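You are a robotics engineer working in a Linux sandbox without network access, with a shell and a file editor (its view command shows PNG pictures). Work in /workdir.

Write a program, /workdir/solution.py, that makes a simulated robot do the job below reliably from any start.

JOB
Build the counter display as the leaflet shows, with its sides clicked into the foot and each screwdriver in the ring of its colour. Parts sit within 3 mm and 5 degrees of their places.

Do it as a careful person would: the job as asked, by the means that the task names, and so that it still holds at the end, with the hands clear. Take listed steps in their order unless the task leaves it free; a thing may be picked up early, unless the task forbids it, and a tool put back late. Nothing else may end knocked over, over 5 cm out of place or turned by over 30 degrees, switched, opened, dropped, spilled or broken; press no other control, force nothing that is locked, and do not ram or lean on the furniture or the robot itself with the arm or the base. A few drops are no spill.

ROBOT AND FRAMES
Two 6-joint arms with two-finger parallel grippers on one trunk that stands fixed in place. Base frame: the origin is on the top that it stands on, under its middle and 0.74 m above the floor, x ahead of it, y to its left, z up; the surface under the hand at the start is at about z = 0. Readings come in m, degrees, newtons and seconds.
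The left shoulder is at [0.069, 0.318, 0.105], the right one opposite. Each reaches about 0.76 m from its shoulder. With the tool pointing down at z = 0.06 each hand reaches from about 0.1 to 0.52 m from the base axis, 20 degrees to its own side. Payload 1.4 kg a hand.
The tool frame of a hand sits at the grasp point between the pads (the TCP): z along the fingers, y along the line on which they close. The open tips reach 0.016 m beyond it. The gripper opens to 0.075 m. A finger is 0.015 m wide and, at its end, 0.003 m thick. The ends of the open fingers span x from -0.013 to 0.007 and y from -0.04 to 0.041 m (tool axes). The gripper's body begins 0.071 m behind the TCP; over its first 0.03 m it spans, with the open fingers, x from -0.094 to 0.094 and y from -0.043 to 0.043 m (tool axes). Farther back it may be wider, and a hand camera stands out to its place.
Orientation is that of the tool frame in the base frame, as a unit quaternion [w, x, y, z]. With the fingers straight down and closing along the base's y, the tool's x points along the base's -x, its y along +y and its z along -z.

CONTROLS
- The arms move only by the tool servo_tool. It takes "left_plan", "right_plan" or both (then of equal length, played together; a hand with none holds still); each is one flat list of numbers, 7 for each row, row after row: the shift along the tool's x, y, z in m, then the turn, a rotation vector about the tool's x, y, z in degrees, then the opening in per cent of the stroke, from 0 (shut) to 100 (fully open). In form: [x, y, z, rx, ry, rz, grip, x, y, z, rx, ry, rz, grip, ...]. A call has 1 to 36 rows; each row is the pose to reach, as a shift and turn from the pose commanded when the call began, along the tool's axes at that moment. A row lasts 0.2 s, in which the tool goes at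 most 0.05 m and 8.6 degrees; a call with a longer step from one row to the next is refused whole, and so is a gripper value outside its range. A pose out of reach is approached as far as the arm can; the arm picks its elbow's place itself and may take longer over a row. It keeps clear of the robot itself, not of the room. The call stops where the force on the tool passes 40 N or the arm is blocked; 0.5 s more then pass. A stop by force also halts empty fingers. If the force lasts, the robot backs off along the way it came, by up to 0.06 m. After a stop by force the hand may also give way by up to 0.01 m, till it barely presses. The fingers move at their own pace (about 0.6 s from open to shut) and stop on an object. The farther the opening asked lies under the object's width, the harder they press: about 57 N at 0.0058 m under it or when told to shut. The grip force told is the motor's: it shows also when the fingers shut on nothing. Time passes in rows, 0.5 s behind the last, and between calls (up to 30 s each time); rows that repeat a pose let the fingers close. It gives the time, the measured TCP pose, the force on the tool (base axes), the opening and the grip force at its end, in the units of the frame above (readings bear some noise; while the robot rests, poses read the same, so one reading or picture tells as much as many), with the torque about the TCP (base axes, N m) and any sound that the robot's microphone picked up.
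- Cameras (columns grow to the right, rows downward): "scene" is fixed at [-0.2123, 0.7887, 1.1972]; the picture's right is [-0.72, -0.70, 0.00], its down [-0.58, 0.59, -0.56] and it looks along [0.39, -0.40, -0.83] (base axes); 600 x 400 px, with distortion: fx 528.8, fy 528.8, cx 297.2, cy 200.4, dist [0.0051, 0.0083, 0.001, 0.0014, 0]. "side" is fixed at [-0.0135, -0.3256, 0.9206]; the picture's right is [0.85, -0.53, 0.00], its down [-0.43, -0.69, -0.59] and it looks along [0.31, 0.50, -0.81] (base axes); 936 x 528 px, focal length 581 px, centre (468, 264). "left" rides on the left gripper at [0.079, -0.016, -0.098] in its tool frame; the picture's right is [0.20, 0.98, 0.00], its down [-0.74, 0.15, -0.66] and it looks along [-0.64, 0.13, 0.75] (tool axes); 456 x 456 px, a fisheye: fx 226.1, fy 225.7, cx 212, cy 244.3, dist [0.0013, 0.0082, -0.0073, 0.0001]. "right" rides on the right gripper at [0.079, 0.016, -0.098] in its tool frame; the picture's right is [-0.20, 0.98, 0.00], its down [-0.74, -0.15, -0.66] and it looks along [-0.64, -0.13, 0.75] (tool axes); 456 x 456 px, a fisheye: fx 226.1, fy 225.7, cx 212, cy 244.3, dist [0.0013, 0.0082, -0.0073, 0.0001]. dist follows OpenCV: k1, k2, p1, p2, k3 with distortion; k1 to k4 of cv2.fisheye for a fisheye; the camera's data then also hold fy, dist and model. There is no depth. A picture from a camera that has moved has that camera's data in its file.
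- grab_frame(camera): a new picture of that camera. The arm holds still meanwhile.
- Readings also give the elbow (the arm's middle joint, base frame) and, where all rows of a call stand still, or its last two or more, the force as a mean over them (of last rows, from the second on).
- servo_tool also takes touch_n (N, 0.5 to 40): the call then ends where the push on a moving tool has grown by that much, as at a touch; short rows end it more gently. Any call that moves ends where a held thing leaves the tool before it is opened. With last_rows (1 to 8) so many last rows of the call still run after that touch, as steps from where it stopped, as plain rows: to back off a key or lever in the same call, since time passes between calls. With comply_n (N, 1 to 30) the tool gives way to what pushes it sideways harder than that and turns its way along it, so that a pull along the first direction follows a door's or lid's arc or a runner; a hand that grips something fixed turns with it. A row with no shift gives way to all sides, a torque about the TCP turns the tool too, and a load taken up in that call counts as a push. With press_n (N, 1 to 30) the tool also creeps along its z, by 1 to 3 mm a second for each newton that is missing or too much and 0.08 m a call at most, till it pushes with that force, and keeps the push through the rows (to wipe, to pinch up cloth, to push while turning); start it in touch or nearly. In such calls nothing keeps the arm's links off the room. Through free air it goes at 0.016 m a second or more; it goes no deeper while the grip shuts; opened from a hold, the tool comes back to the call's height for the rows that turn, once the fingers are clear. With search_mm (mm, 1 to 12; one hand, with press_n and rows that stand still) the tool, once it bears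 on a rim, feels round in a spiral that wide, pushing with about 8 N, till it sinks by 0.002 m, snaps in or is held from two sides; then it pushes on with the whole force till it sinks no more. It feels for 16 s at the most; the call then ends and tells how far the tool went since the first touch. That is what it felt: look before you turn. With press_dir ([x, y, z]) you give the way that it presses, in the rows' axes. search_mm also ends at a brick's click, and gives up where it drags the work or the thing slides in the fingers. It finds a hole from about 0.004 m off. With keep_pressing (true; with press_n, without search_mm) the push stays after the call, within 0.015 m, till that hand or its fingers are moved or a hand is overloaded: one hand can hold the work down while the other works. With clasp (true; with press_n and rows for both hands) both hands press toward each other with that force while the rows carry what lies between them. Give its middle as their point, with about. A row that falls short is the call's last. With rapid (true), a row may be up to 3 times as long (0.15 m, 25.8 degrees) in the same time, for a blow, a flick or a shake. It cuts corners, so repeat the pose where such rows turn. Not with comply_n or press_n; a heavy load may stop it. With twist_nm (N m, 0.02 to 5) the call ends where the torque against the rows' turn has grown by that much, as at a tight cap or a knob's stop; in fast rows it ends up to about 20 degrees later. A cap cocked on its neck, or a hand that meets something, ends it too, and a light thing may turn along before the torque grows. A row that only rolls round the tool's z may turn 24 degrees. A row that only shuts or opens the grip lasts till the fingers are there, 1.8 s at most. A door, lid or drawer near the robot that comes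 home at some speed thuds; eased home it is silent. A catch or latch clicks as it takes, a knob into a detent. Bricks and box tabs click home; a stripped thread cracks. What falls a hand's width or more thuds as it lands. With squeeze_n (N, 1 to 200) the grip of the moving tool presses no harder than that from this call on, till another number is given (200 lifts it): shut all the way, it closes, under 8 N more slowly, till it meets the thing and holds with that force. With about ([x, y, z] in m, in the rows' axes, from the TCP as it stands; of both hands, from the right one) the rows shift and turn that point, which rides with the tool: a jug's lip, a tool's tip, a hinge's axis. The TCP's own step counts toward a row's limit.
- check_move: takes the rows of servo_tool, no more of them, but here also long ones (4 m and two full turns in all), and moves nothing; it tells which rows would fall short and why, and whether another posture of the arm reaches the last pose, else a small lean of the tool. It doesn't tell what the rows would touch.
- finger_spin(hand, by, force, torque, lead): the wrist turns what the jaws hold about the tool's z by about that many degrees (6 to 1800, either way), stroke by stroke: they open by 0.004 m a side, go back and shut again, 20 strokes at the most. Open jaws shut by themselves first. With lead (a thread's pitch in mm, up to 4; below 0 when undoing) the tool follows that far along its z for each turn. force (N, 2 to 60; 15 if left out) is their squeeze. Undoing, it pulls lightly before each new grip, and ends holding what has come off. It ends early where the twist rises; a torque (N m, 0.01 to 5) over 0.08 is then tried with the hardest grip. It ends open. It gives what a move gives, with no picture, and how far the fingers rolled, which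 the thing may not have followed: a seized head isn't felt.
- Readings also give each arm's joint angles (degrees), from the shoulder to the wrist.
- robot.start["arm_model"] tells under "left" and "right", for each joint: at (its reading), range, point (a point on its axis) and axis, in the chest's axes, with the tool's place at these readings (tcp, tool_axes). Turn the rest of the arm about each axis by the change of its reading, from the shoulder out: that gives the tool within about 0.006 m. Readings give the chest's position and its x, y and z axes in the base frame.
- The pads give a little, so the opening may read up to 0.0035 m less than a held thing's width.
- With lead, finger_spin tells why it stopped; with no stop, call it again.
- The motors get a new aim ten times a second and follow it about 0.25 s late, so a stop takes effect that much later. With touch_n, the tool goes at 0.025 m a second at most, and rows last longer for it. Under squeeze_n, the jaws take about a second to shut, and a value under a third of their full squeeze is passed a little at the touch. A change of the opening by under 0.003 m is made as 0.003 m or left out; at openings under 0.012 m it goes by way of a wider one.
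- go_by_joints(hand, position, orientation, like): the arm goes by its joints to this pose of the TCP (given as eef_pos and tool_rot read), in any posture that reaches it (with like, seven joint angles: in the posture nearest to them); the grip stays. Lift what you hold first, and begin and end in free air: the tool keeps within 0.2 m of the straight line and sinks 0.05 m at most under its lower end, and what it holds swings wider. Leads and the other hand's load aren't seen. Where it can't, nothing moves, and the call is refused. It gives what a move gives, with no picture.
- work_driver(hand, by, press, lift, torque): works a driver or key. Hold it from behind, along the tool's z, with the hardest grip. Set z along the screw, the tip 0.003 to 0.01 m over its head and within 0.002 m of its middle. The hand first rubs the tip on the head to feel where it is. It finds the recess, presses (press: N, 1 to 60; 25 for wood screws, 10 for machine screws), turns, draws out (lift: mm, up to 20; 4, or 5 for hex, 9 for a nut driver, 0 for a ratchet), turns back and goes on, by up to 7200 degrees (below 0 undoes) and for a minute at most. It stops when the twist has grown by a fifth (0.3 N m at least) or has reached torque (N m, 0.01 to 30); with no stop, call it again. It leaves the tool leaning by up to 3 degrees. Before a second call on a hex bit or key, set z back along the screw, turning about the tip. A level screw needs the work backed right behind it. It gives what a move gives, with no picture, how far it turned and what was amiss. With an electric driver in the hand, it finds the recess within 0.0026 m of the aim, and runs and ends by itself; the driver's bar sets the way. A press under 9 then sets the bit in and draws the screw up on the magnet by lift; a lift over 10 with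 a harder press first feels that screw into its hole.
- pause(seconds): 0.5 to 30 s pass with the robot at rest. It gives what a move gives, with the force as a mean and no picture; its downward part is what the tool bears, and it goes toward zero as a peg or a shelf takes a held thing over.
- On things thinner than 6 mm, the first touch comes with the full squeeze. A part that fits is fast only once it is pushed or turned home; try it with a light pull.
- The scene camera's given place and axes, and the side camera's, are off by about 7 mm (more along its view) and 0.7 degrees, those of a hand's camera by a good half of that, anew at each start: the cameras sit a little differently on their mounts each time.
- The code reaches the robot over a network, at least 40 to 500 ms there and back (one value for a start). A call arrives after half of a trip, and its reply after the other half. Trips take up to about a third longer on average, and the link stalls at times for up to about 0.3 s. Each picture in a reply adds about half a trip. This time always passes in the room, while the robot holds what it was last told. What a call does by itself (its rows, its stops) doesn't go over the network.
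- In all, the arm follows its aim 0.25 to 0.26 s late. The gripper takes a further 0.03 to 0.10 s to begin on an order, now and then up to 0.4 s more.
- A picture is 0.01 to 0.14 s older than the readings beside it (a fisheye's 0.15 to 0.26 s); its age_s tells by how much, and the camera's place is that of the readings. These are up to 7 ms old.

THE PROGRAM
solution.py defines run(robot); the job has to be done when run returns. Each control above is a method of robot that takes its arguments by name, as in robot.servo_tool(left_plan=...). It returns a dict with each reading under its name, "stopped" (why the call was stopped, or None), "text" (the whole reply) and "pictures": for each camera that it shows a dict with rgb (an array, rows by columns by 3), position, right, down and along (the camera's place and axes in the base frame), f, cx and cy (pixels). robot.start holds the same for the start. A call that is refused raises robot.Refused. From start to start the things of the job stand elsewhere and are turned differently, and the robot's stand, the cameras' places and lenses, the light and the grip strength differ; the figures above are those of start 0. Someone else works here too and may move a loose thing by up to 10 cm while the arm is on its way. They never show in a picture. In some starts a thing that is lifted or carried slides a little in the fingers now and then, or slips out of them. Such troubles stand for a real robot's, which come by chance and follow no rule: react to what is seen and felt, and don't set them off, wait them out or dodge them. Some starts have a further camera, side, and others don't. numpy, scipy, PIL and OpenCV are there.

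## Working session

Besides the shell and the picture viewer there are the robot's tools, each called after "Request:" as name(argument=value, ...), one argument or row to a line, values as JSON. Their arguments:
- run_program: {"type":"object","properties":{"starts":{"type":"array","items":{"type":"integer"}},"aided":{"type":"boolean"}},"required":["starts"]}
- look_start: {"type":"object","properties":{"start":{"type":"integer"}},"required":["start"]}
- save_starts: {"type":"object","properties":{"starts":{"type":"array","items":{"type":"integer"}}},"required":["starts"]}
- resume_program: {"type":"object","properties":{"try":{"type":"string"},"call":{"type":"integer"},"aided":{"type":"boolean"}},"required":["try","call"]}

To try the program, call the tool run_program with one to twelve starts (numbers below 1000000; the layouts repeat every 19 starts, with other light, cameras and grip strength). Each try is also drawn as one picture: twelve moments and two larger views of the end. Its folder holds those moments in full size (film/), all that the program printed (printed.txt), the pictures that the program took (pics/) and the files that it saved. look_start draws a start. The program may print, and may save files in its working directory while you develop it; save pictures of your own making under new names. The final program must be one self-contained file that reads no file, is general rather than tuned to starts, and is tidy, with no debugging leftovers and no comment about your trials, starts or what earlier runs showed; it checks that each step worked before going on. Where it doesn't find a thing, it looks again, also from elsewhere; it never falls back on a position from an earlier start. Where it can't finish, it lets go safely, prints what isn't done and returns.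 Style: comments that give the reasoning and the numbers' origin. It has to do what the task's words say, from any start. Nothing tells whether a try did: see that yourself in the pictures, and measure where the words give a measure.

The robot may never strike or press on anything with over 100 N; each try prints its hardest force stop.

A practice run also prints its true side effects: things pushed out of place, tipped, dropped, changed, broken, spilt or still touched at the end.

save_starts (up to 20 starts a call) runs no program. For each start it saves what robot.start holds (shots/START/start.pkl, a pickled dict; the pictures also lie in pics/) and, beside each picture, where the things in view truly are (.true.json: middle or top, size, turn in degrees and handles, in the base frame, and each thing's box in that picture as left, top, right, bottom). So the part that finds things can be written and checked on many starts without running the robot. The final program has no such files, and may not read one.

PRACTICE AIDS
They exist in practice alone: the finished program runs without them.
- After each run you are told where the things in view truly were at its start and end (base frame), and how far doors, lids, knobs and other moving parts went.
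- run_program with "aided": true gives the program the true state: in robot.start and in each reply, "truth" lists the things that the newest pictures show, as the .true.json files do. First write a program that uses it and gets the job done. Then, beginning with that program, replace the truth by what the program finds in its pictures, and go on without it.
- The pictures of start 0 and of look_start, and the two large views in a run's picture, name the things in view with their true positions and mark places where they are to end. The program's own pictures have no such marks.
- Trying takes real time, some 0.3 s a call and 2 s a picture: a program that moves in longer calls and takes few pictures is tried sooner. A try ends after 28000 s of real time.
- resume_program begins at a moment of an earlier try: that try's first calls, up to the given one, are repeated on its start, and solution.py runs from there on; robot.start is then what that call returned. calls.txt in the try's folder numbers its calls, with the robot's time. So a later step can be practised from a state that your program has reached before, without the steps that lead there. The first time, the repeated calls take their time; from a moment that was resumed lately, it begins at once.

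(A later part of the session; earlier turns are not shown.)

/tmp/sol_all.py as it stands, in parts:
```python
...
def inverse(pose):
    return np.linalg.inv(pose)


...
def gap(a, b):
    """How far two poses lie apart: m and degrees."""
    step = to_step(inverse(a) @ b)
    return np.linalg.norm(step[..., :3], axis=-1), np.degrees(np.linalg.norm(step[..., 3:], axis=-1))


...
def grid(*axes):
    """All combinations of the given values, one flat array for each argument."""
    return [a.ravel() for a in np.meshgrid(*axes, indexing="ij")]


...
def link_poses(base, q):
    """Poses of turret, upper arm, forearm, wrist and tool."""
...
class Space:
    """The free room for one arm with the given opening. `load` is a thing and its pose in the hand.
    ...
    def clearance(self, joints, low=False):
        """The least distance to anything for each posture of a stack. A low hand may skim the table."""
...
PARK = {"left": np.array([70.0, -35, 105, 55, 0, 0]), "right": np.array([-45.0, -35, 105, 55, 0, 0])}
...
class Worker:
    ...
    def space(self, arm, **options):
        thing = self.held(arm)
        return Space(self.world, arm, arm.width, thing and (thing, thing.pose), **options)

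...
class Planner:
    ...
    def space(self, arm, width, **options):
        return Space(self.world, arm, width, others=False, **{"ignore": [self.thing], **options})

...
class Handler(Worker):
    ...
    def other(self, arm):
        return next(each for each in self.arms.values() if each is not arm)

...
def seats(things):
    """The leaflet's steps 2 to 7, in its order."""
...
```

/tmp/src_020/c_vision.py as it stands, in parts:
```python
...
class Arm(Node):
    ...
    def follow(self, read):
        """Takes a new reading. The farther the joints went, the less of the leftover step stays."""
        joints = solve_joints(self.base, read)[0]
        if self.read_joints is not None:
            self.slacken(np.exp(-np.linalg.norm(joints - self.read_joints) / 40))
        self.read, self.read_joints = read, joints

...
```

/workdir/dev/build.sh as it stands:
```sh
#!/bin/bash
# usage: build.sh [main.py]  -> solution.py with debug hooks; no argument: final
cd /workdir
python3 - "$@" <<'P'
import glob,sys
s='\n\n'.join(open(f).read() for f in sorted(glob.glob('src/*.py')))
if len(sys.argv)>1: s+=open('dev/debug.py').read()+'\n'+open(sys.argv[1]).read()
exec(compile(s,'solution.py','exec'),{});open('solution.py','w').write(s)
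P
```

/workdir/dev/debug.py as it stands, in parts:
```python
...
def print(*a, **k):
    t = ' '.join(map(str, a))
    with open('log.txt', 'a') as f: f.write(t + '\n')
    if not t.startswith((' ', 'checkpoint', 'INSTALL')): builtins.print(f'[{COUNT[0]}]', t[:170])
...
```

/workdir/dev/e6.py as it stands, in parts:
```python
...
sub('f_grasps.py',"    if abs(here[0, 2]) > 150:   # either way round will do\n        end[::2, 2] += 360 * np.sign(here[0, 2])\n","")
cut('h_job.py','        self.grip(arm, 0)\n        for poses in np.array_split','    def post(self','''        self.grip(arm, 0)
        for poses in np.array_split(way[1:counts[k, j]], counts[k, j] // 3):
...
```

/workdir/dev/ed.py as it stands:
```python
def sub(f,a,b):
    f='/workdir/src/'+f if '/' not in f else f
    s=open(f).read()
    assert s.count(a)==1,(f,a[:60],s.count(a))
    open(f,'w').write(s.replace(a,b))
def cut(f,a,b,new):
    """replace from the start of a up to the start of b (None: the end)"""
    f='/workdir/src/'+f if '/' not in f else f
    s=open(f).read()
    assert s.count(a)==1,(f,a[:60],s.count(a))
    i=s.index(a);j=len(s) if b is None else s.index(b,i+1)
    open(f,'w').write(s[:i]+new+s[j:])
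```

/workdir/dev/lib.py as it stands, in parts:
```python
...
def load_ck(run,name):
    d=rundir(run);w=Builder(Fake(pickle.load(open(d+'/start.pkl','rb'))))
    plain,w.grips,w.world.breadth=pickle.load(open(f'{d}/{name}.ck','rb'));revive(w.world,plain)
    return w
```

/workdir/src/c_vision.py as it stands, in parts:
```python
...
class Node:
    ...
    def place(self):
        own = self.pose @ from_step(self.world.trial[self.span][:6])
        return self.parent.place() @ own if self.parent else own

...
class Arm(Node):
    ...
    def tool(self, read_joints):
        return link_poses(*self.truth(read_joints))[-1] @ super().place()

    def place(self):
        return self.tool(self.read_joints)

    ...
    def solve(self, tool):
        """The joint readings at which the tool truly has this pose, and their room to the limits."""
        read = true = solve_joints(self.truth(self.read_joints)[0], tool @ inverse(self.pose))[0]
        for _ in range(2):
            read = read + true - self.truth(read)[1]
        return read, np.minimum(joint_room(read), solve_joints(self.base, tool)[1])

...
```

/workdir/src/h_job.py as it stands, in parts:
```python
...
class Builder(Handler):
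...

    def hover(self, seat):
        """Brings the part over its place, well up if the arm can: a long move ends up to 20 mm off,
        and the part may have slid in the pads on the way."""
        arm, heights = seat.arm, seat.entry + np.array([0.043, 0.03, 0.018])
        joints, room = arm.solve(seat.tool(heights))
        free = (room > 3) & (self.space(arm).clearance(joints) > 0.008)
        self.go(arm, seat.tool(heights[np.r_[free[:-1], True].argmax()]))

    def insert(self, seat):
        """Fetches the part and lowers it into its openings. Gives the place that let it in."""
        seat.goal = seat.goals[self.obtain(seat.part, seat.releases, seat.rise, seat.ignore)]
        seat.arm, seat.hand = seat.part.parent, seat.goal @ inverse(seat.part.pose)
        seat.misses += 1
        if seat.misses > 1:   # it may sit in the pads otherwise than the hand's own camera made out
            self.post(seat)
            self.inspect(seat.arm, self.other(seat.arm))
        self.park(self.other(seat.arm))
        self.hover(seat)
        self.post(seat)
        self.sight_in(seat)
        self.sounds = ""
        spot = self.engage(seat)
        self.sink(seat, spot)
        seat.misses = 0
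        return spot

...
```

View /workdir/v/a.png

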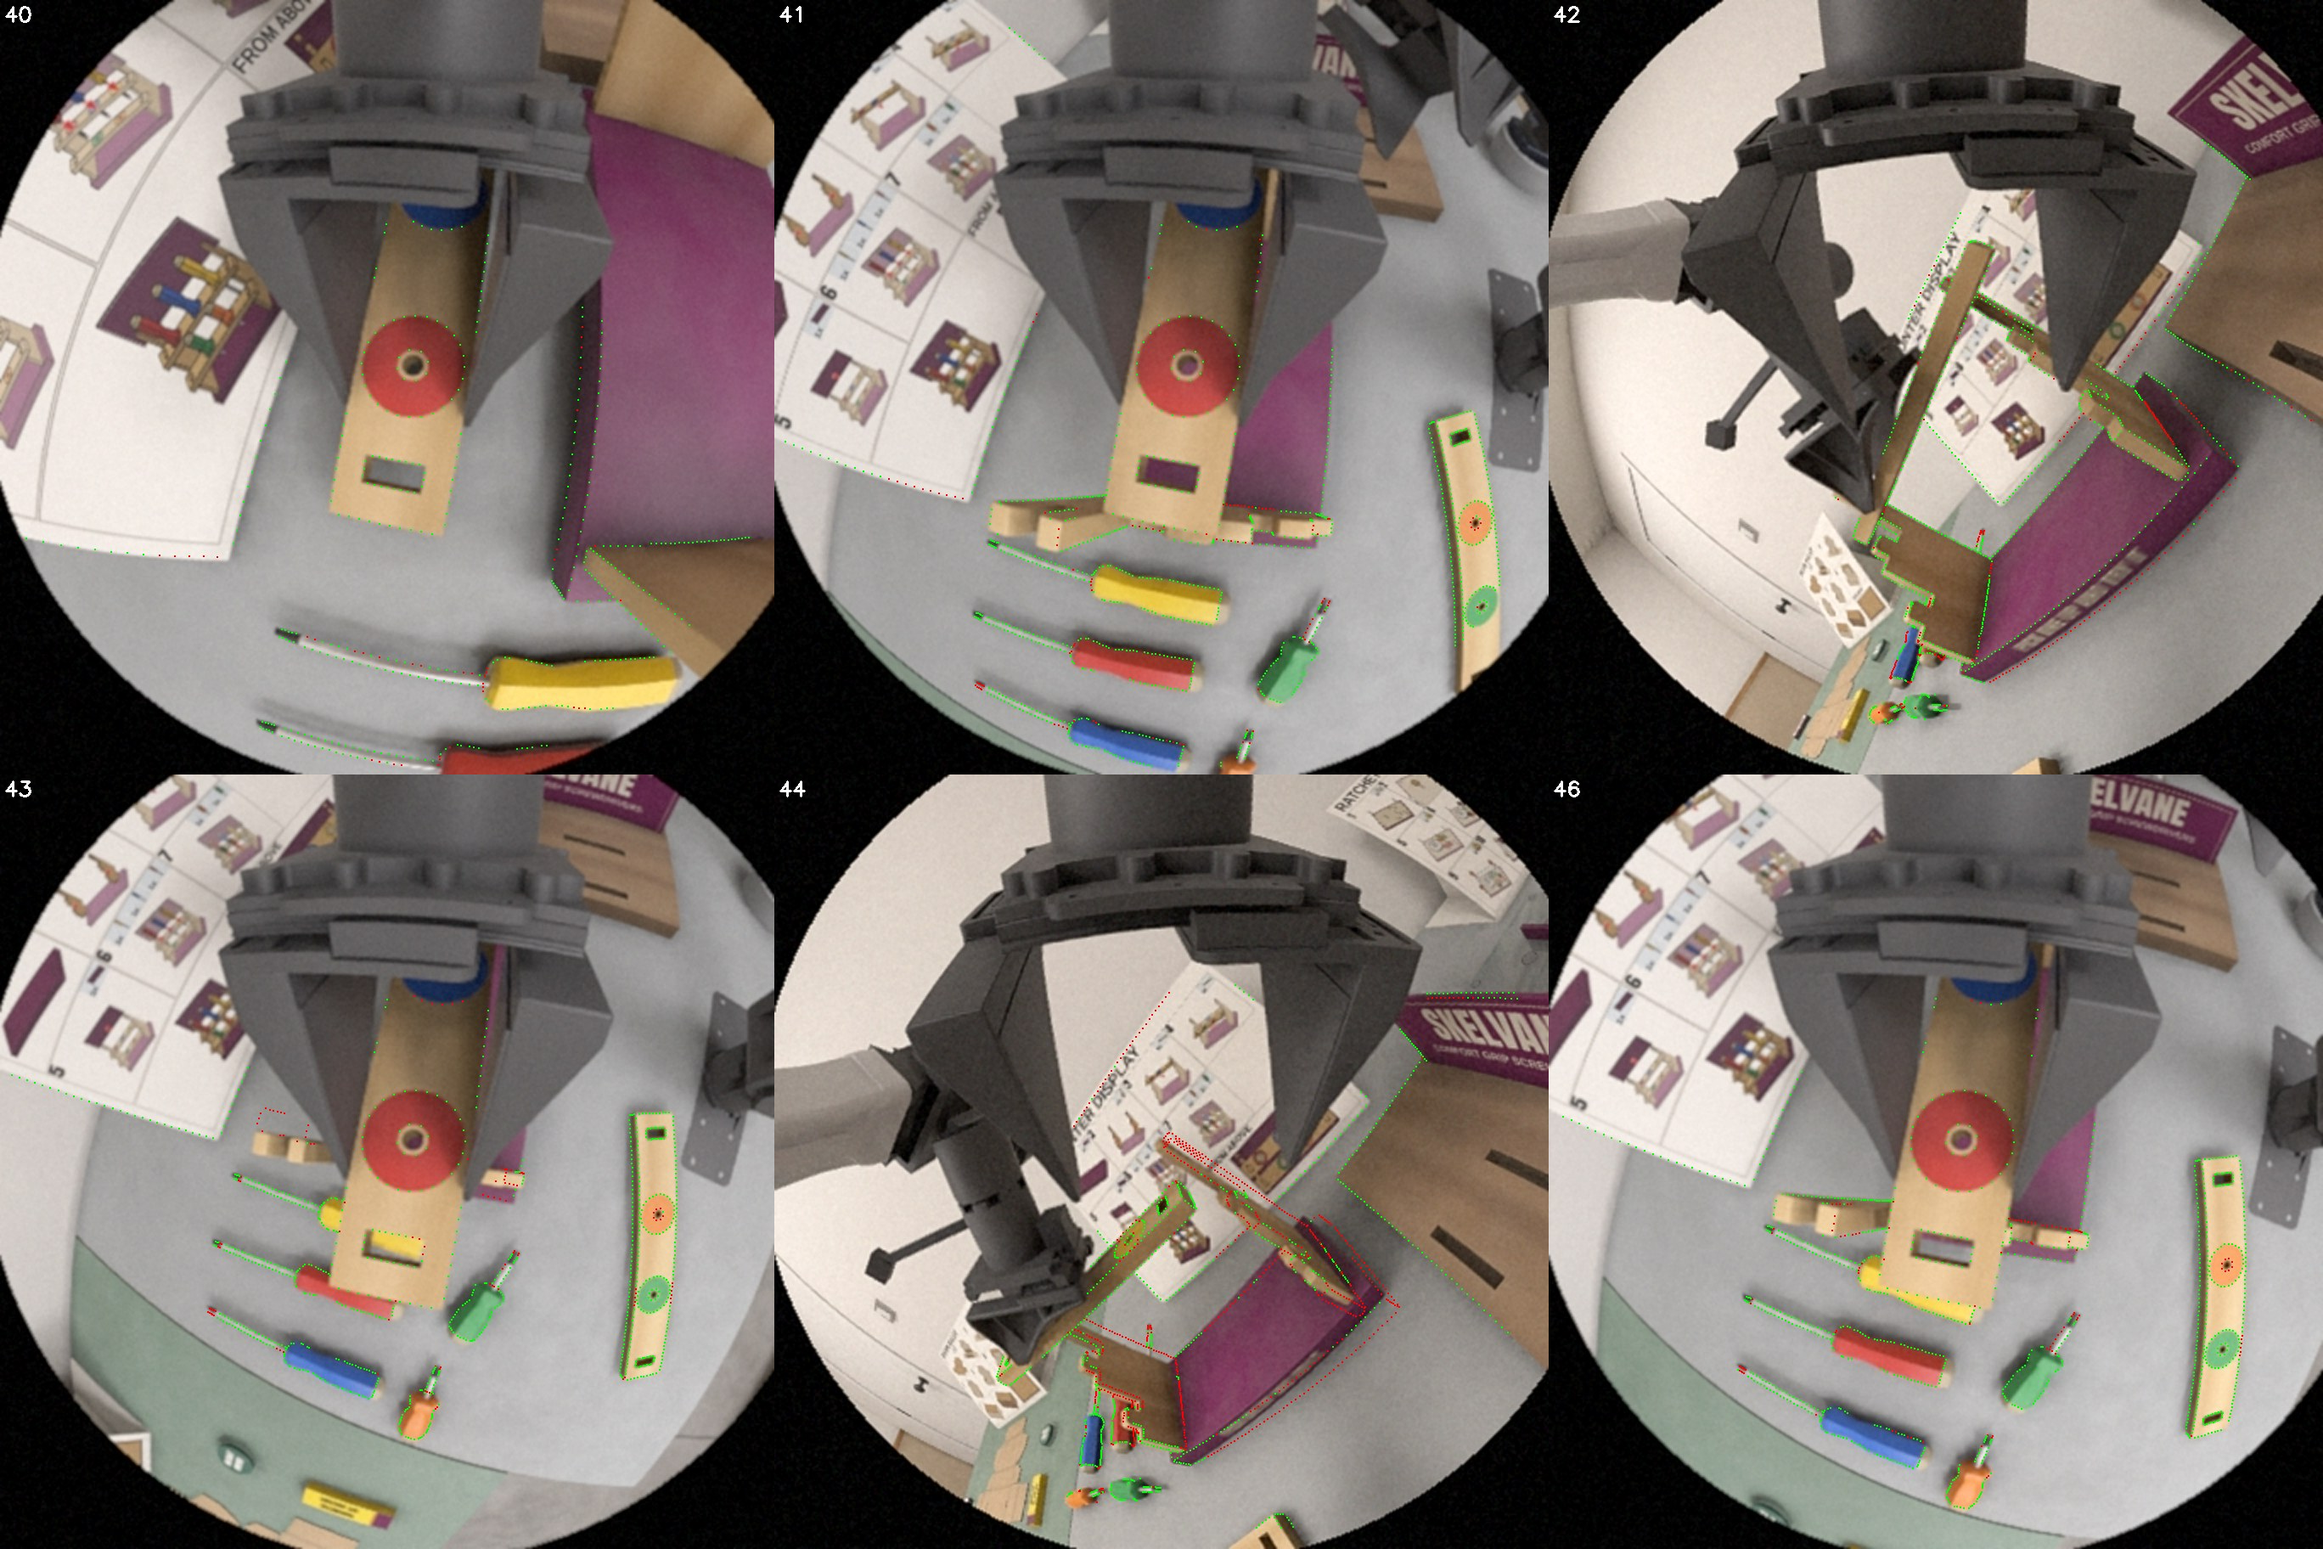

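```bash
cd /workdir; cat > dev/t99.py <<'E'
exec(open('/workdir/dev/lib.py').read())
H=np.array([0.018,0.03,0.043,0.06,0.08,0.1])
import collections
res=collections.defaultdict(list)
for d in sorted(glob.glob('runs/051_start*')+glob.glob('runs/046_start*')):
    run=d.split('/')[1]
    for k,n in enumerate(('first','second','three','two','sign','yellow','blue','red','orange','green')):
        if not os.path.exists(f'{d}/{n}_above.ck'): continue
        w=load_ck(run,n+'_above'); seat=w.seats[k]; arm=seat.part.parent
        if arm not in w.arms.values(): continue
        seat.goal=seat.goals[gap(seat.base.place()@seat.goals,seat.part.place())[1].argmin()]
        joints,room=arm.solve(seat.tool(seat.entry+H)); c=Space(w.world,arm,arm.width,(seat.part,seat.part.pose),others=False).clearance(joints)
        res[n].append(np.where(room>3,c*1e3,-99))
for n,v in res.items():
    v=np.array(v); print(n,len(v),'reach',(v>-99).sum(0),'free',(v>8).sum(0),'median',np.median(v,0).round())
E
python3 dev/t99.py
```

```text
first 24 reach [24 24 24 24 22 20] free [24 24 24 24 22 20] median [12. 24. 30. 30. 30. 30.]
second 23 reach [23 23 23 22 21 19] free [23 23 23 22 21 19] median [12. 24. 30. 30. 30. 30.]
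three 23 reach [23 22 20  6  2  0] free [0 0 0 0 2 0] median [ -1.  -1.  -1. -99. -99. -99.]
two 23 reach [23 23 23 22 14  0] free [ 0  0  0 22 14  0] median [ -2.  -2.   3.  12.  30. -99.]
sign 22 reach [20 20 20 17  7  2] free [ 6 20 20 17  7  2] median [  7.  19.  30.  30. -99. -99.]
yellow 20 reach [20 19 18 10  5  2] free [20 19 18 10  5  2] median [ 10.  15.  17. -38. -99. -99.]
blue 20 reach [20 19 17 12  5  3] free [20 19 17 12  5  3] median [ 10.  15.  16.  24. -99. -99.]
red 20 reach [19 19 15  9  5  3] free [19 19 15  9  5  3] median [ 10.  16.  16. -99. -99. -99.]
orange 20 reach [20 20 20 20 20 20] free [20 20 20 20 20 20] median [13. 22. 22. 24. 24. 25.]
green 20 reach [20 20 20 20 20 19] free [20 20 20 20 20 19] median [14. 22. 22. 22. 22. 22.]
```

```bash
cd /workdir; python3 - <<'E'
exec(open('dev/ed.py').read())
cut('h_job.py','    def hover(self, seat):','    def insert(self, seat):','''    def hover(self, seat):
        """Brings the part over its place. A long move ends up to 20 mm off, and the part may have slid
        in the pads on the way, so it ends well up, and farther in front if that gives more room."""
        arm, (front, height) = seat.arm, grid([0, 0.02], [0.018, 0.03, 0.043])
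        tools = seat.tool(seat.entry + height, (-front, 0))
        joints, room = arm.solve(tools)
        gaps = np.minimum(self.space(arm).clearance(joints), 0.015) + 0.1 * (height - front)
        self.go(arm, tools[np.where(room > 3, gaps, -1).argmax()])

''')
E
cat > dev/t99.py <<'E'
exec(open('/workdir/dev/lib.py').read())
import collections
res=collections.defaultdict(list)
for d in sorted(glob.glob('runs/051_start*')+glob.glob('runs/046_start*')):
    run=d.split('/')[1]
    for k,n in enumerate(('first','second','three','two','sign','yellow','blue','red','orange','green')):
        if not os.path.exists(f'{d}/{n}_above.ck'): continue
        w=load_ck(run,n+'_above'); seat=w.seats[k]; arm=seat.arm=seat.part.parent
        if arm not in w.arms.values(): continue
        seat.goal=seat.goals[gap(seat.base.place()@seat.goals,seat.part.place())[1].argmin()]
        w.other(arm).follow(link_poses(w.other(arm).base,PARK[w.other(arm).name])[-1])
        def go(a,t):
            p=(inverse(seat.base.place())@t@seat.part.pose)[:3,3]-seat.goal[:3,3]
            res[n].append((round(p[0]*1e3),round((p[2]-seat.entry)*1e3),int(w.space(a).clearance(a.solve(t[None])[0])[0]*1e3)))
        w.go=go; w.hover(seat)
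for n,v in res.items(): print(n,dict(collections.Counter(x[:2] for x in v)),sorted(x[2] for x in v)[:8])
E
python3 dev/t99.py
```

```text
first {(0, 43): 24} [30, 30, 30, 30, 30, 30, 30, 30]
second {(0, 43): 23} [30, 30, 30, 30, 30, 30, 30, 30]
three {(-20, 43): 20, (-20, 30): 3} [17, 18, 18, 18, 18, 18, 18, 18]
two {(-20, 43): 23} [18, 19, 19, 19, 20, 20, 20, 20]
sign {(0, 43): 20, (0, 18): 2} [-20, -17, 30, 30, 30, 30, 30, 30]
yellow {(0, 43): 18, (0, 18): 1, (0, 30): 1} [10, 13, 15, 15, 15, 15, 15, 15]
blue {(0, 30): 2, (0, 43): 17, (0, 18): 1} [10, 14, 15, 15, 15, 15, 15, 15]
red {(0, 43): 15, (0, 30): 4, (-20, 30): 1} [14, 14, 15, 15, 15, 15, 15, 16]
orange {(0, 43): 20} [11, 16, 20, 21, 21, 21, 22, 22]
green {(0, 43): 20} [20, 20, 21, 21, 21, 21, 21, 21]
```

```bash
cd /workdir; dev/build.sh dev/x0.py
```

```text
(no output)
```

Request:
run_program(
  starts=[112],
)

```text
start 112: the program ran to its end; ended at 1311 s after 547 calls; force stops 0; side effects: none; picture: runs/055_start112/film.png
truly, at the start (base frame, m): display foot middle [0.346, 0.087, 0.013], turned -88.0 degrees; display sign middle [0.333, -0.256, 0.06], turned -2.0 degrees; green stubby screwdriver middle [0.226, 0.275, 0.013], turned -5.0 degrees; orange stubby screwdriver middle [0.147, 0.386, 0.013], turned 39.0 degrees; two-hole rail middle [0.154, 0.098, 0.007], turned 98.0 degrees; red screwdriver middle [0.369, 0.331, 0.013], turned 92.0 degrees; blue screwdriver middle [0.39, 0.412, 0.013], turned 97.0 degrees; yellow screwdriver middle [0.365, 0.254, 0.013], turned 89.0 degrees; three-hole rail middle [0.462, 0.08, 0.007], turned -87.0 degrees; stepped display side middle [0.298, -0.114, 0.101], turned -92.0 degrees; stepped display side middle [0.296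, -0.184, 0.101], turned -92.0 degrees; clear model cover middle [0.425, -0.47, 0.012], turned -90.0 degrees; yellow selector cam middle [0.265, -0.373, 0.029], turned -20.0 degrees; toothed ratchet wheel middle [0.275, -0.46, 0.025], turned -90.0 degrees; wide bronze bush middle [0.27, -0.55, 0.005], turned -90.0 degrees; display leaflet middle [0.61, 0.158, 0.133], turned -91.0 degrees
truly, at the end (base frame, m): display foot middle [0.346, 0.087, 0.013], turned -88.0 degrees; display sign middle [0.396, 0.088, 0.216], turned 92.0 degrees; green stubby screwdriver middle [0.306, 0.124, 0.098], turned -110.0 degrees; orange stubby screwdriver middle [0.308, 0.048, 0.098], turned -120.0 degrees; two-hole rail middle [0.307, 0.086, 0.081], turned -88.0 degrees; red screwdriver middle [0.355, 0.16, 0.136], turned -69.0 degrees; blue screwdriver middle [0.358, 0.087, 0.136], turned -68.0 degrees; yellow screwdriver middle [0.359, 0.015, 0.136], turned -107.0 degrees; three-hole rail middle [0.358, 0.087, 0.129], turned -88.0 degrees; stepped display side middle [0.342, 0.197, 0.102], turned -88.0 degrees; stepped display side middle [0.349, -0.023, 0.102], turned -88.0 degrees; toothed ratchet wheel middle [0.275, -0.46, 0.025], turned -90.0 degrees; yellow selector cam middle [0.265, -0.373, 0.029], turned -20.0 degrees; wide bronze bush middle [0.27, -0.55, 0.005], turned -90.0 degrees; yellow bit holder carton middle [0.245, 0.61, 0.008], turned 5.0 degrees; clear model cover middle [0.425, -0.47, 0.012], turned -90.0 degrees
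truly, parts that move: brown mailer right inner wall turns from 90 (shut) to 0 (open) degrees: -0 at the start, -0 to -0 on the way, -0 at the end; brown mailer right wall top turns from 90 (shut) to 0 (open) degrees: -0 at the start, -0 to -0 on the way, -0 at the end
[148] install: the orange driver is not where it was
[182] The display is built.
```

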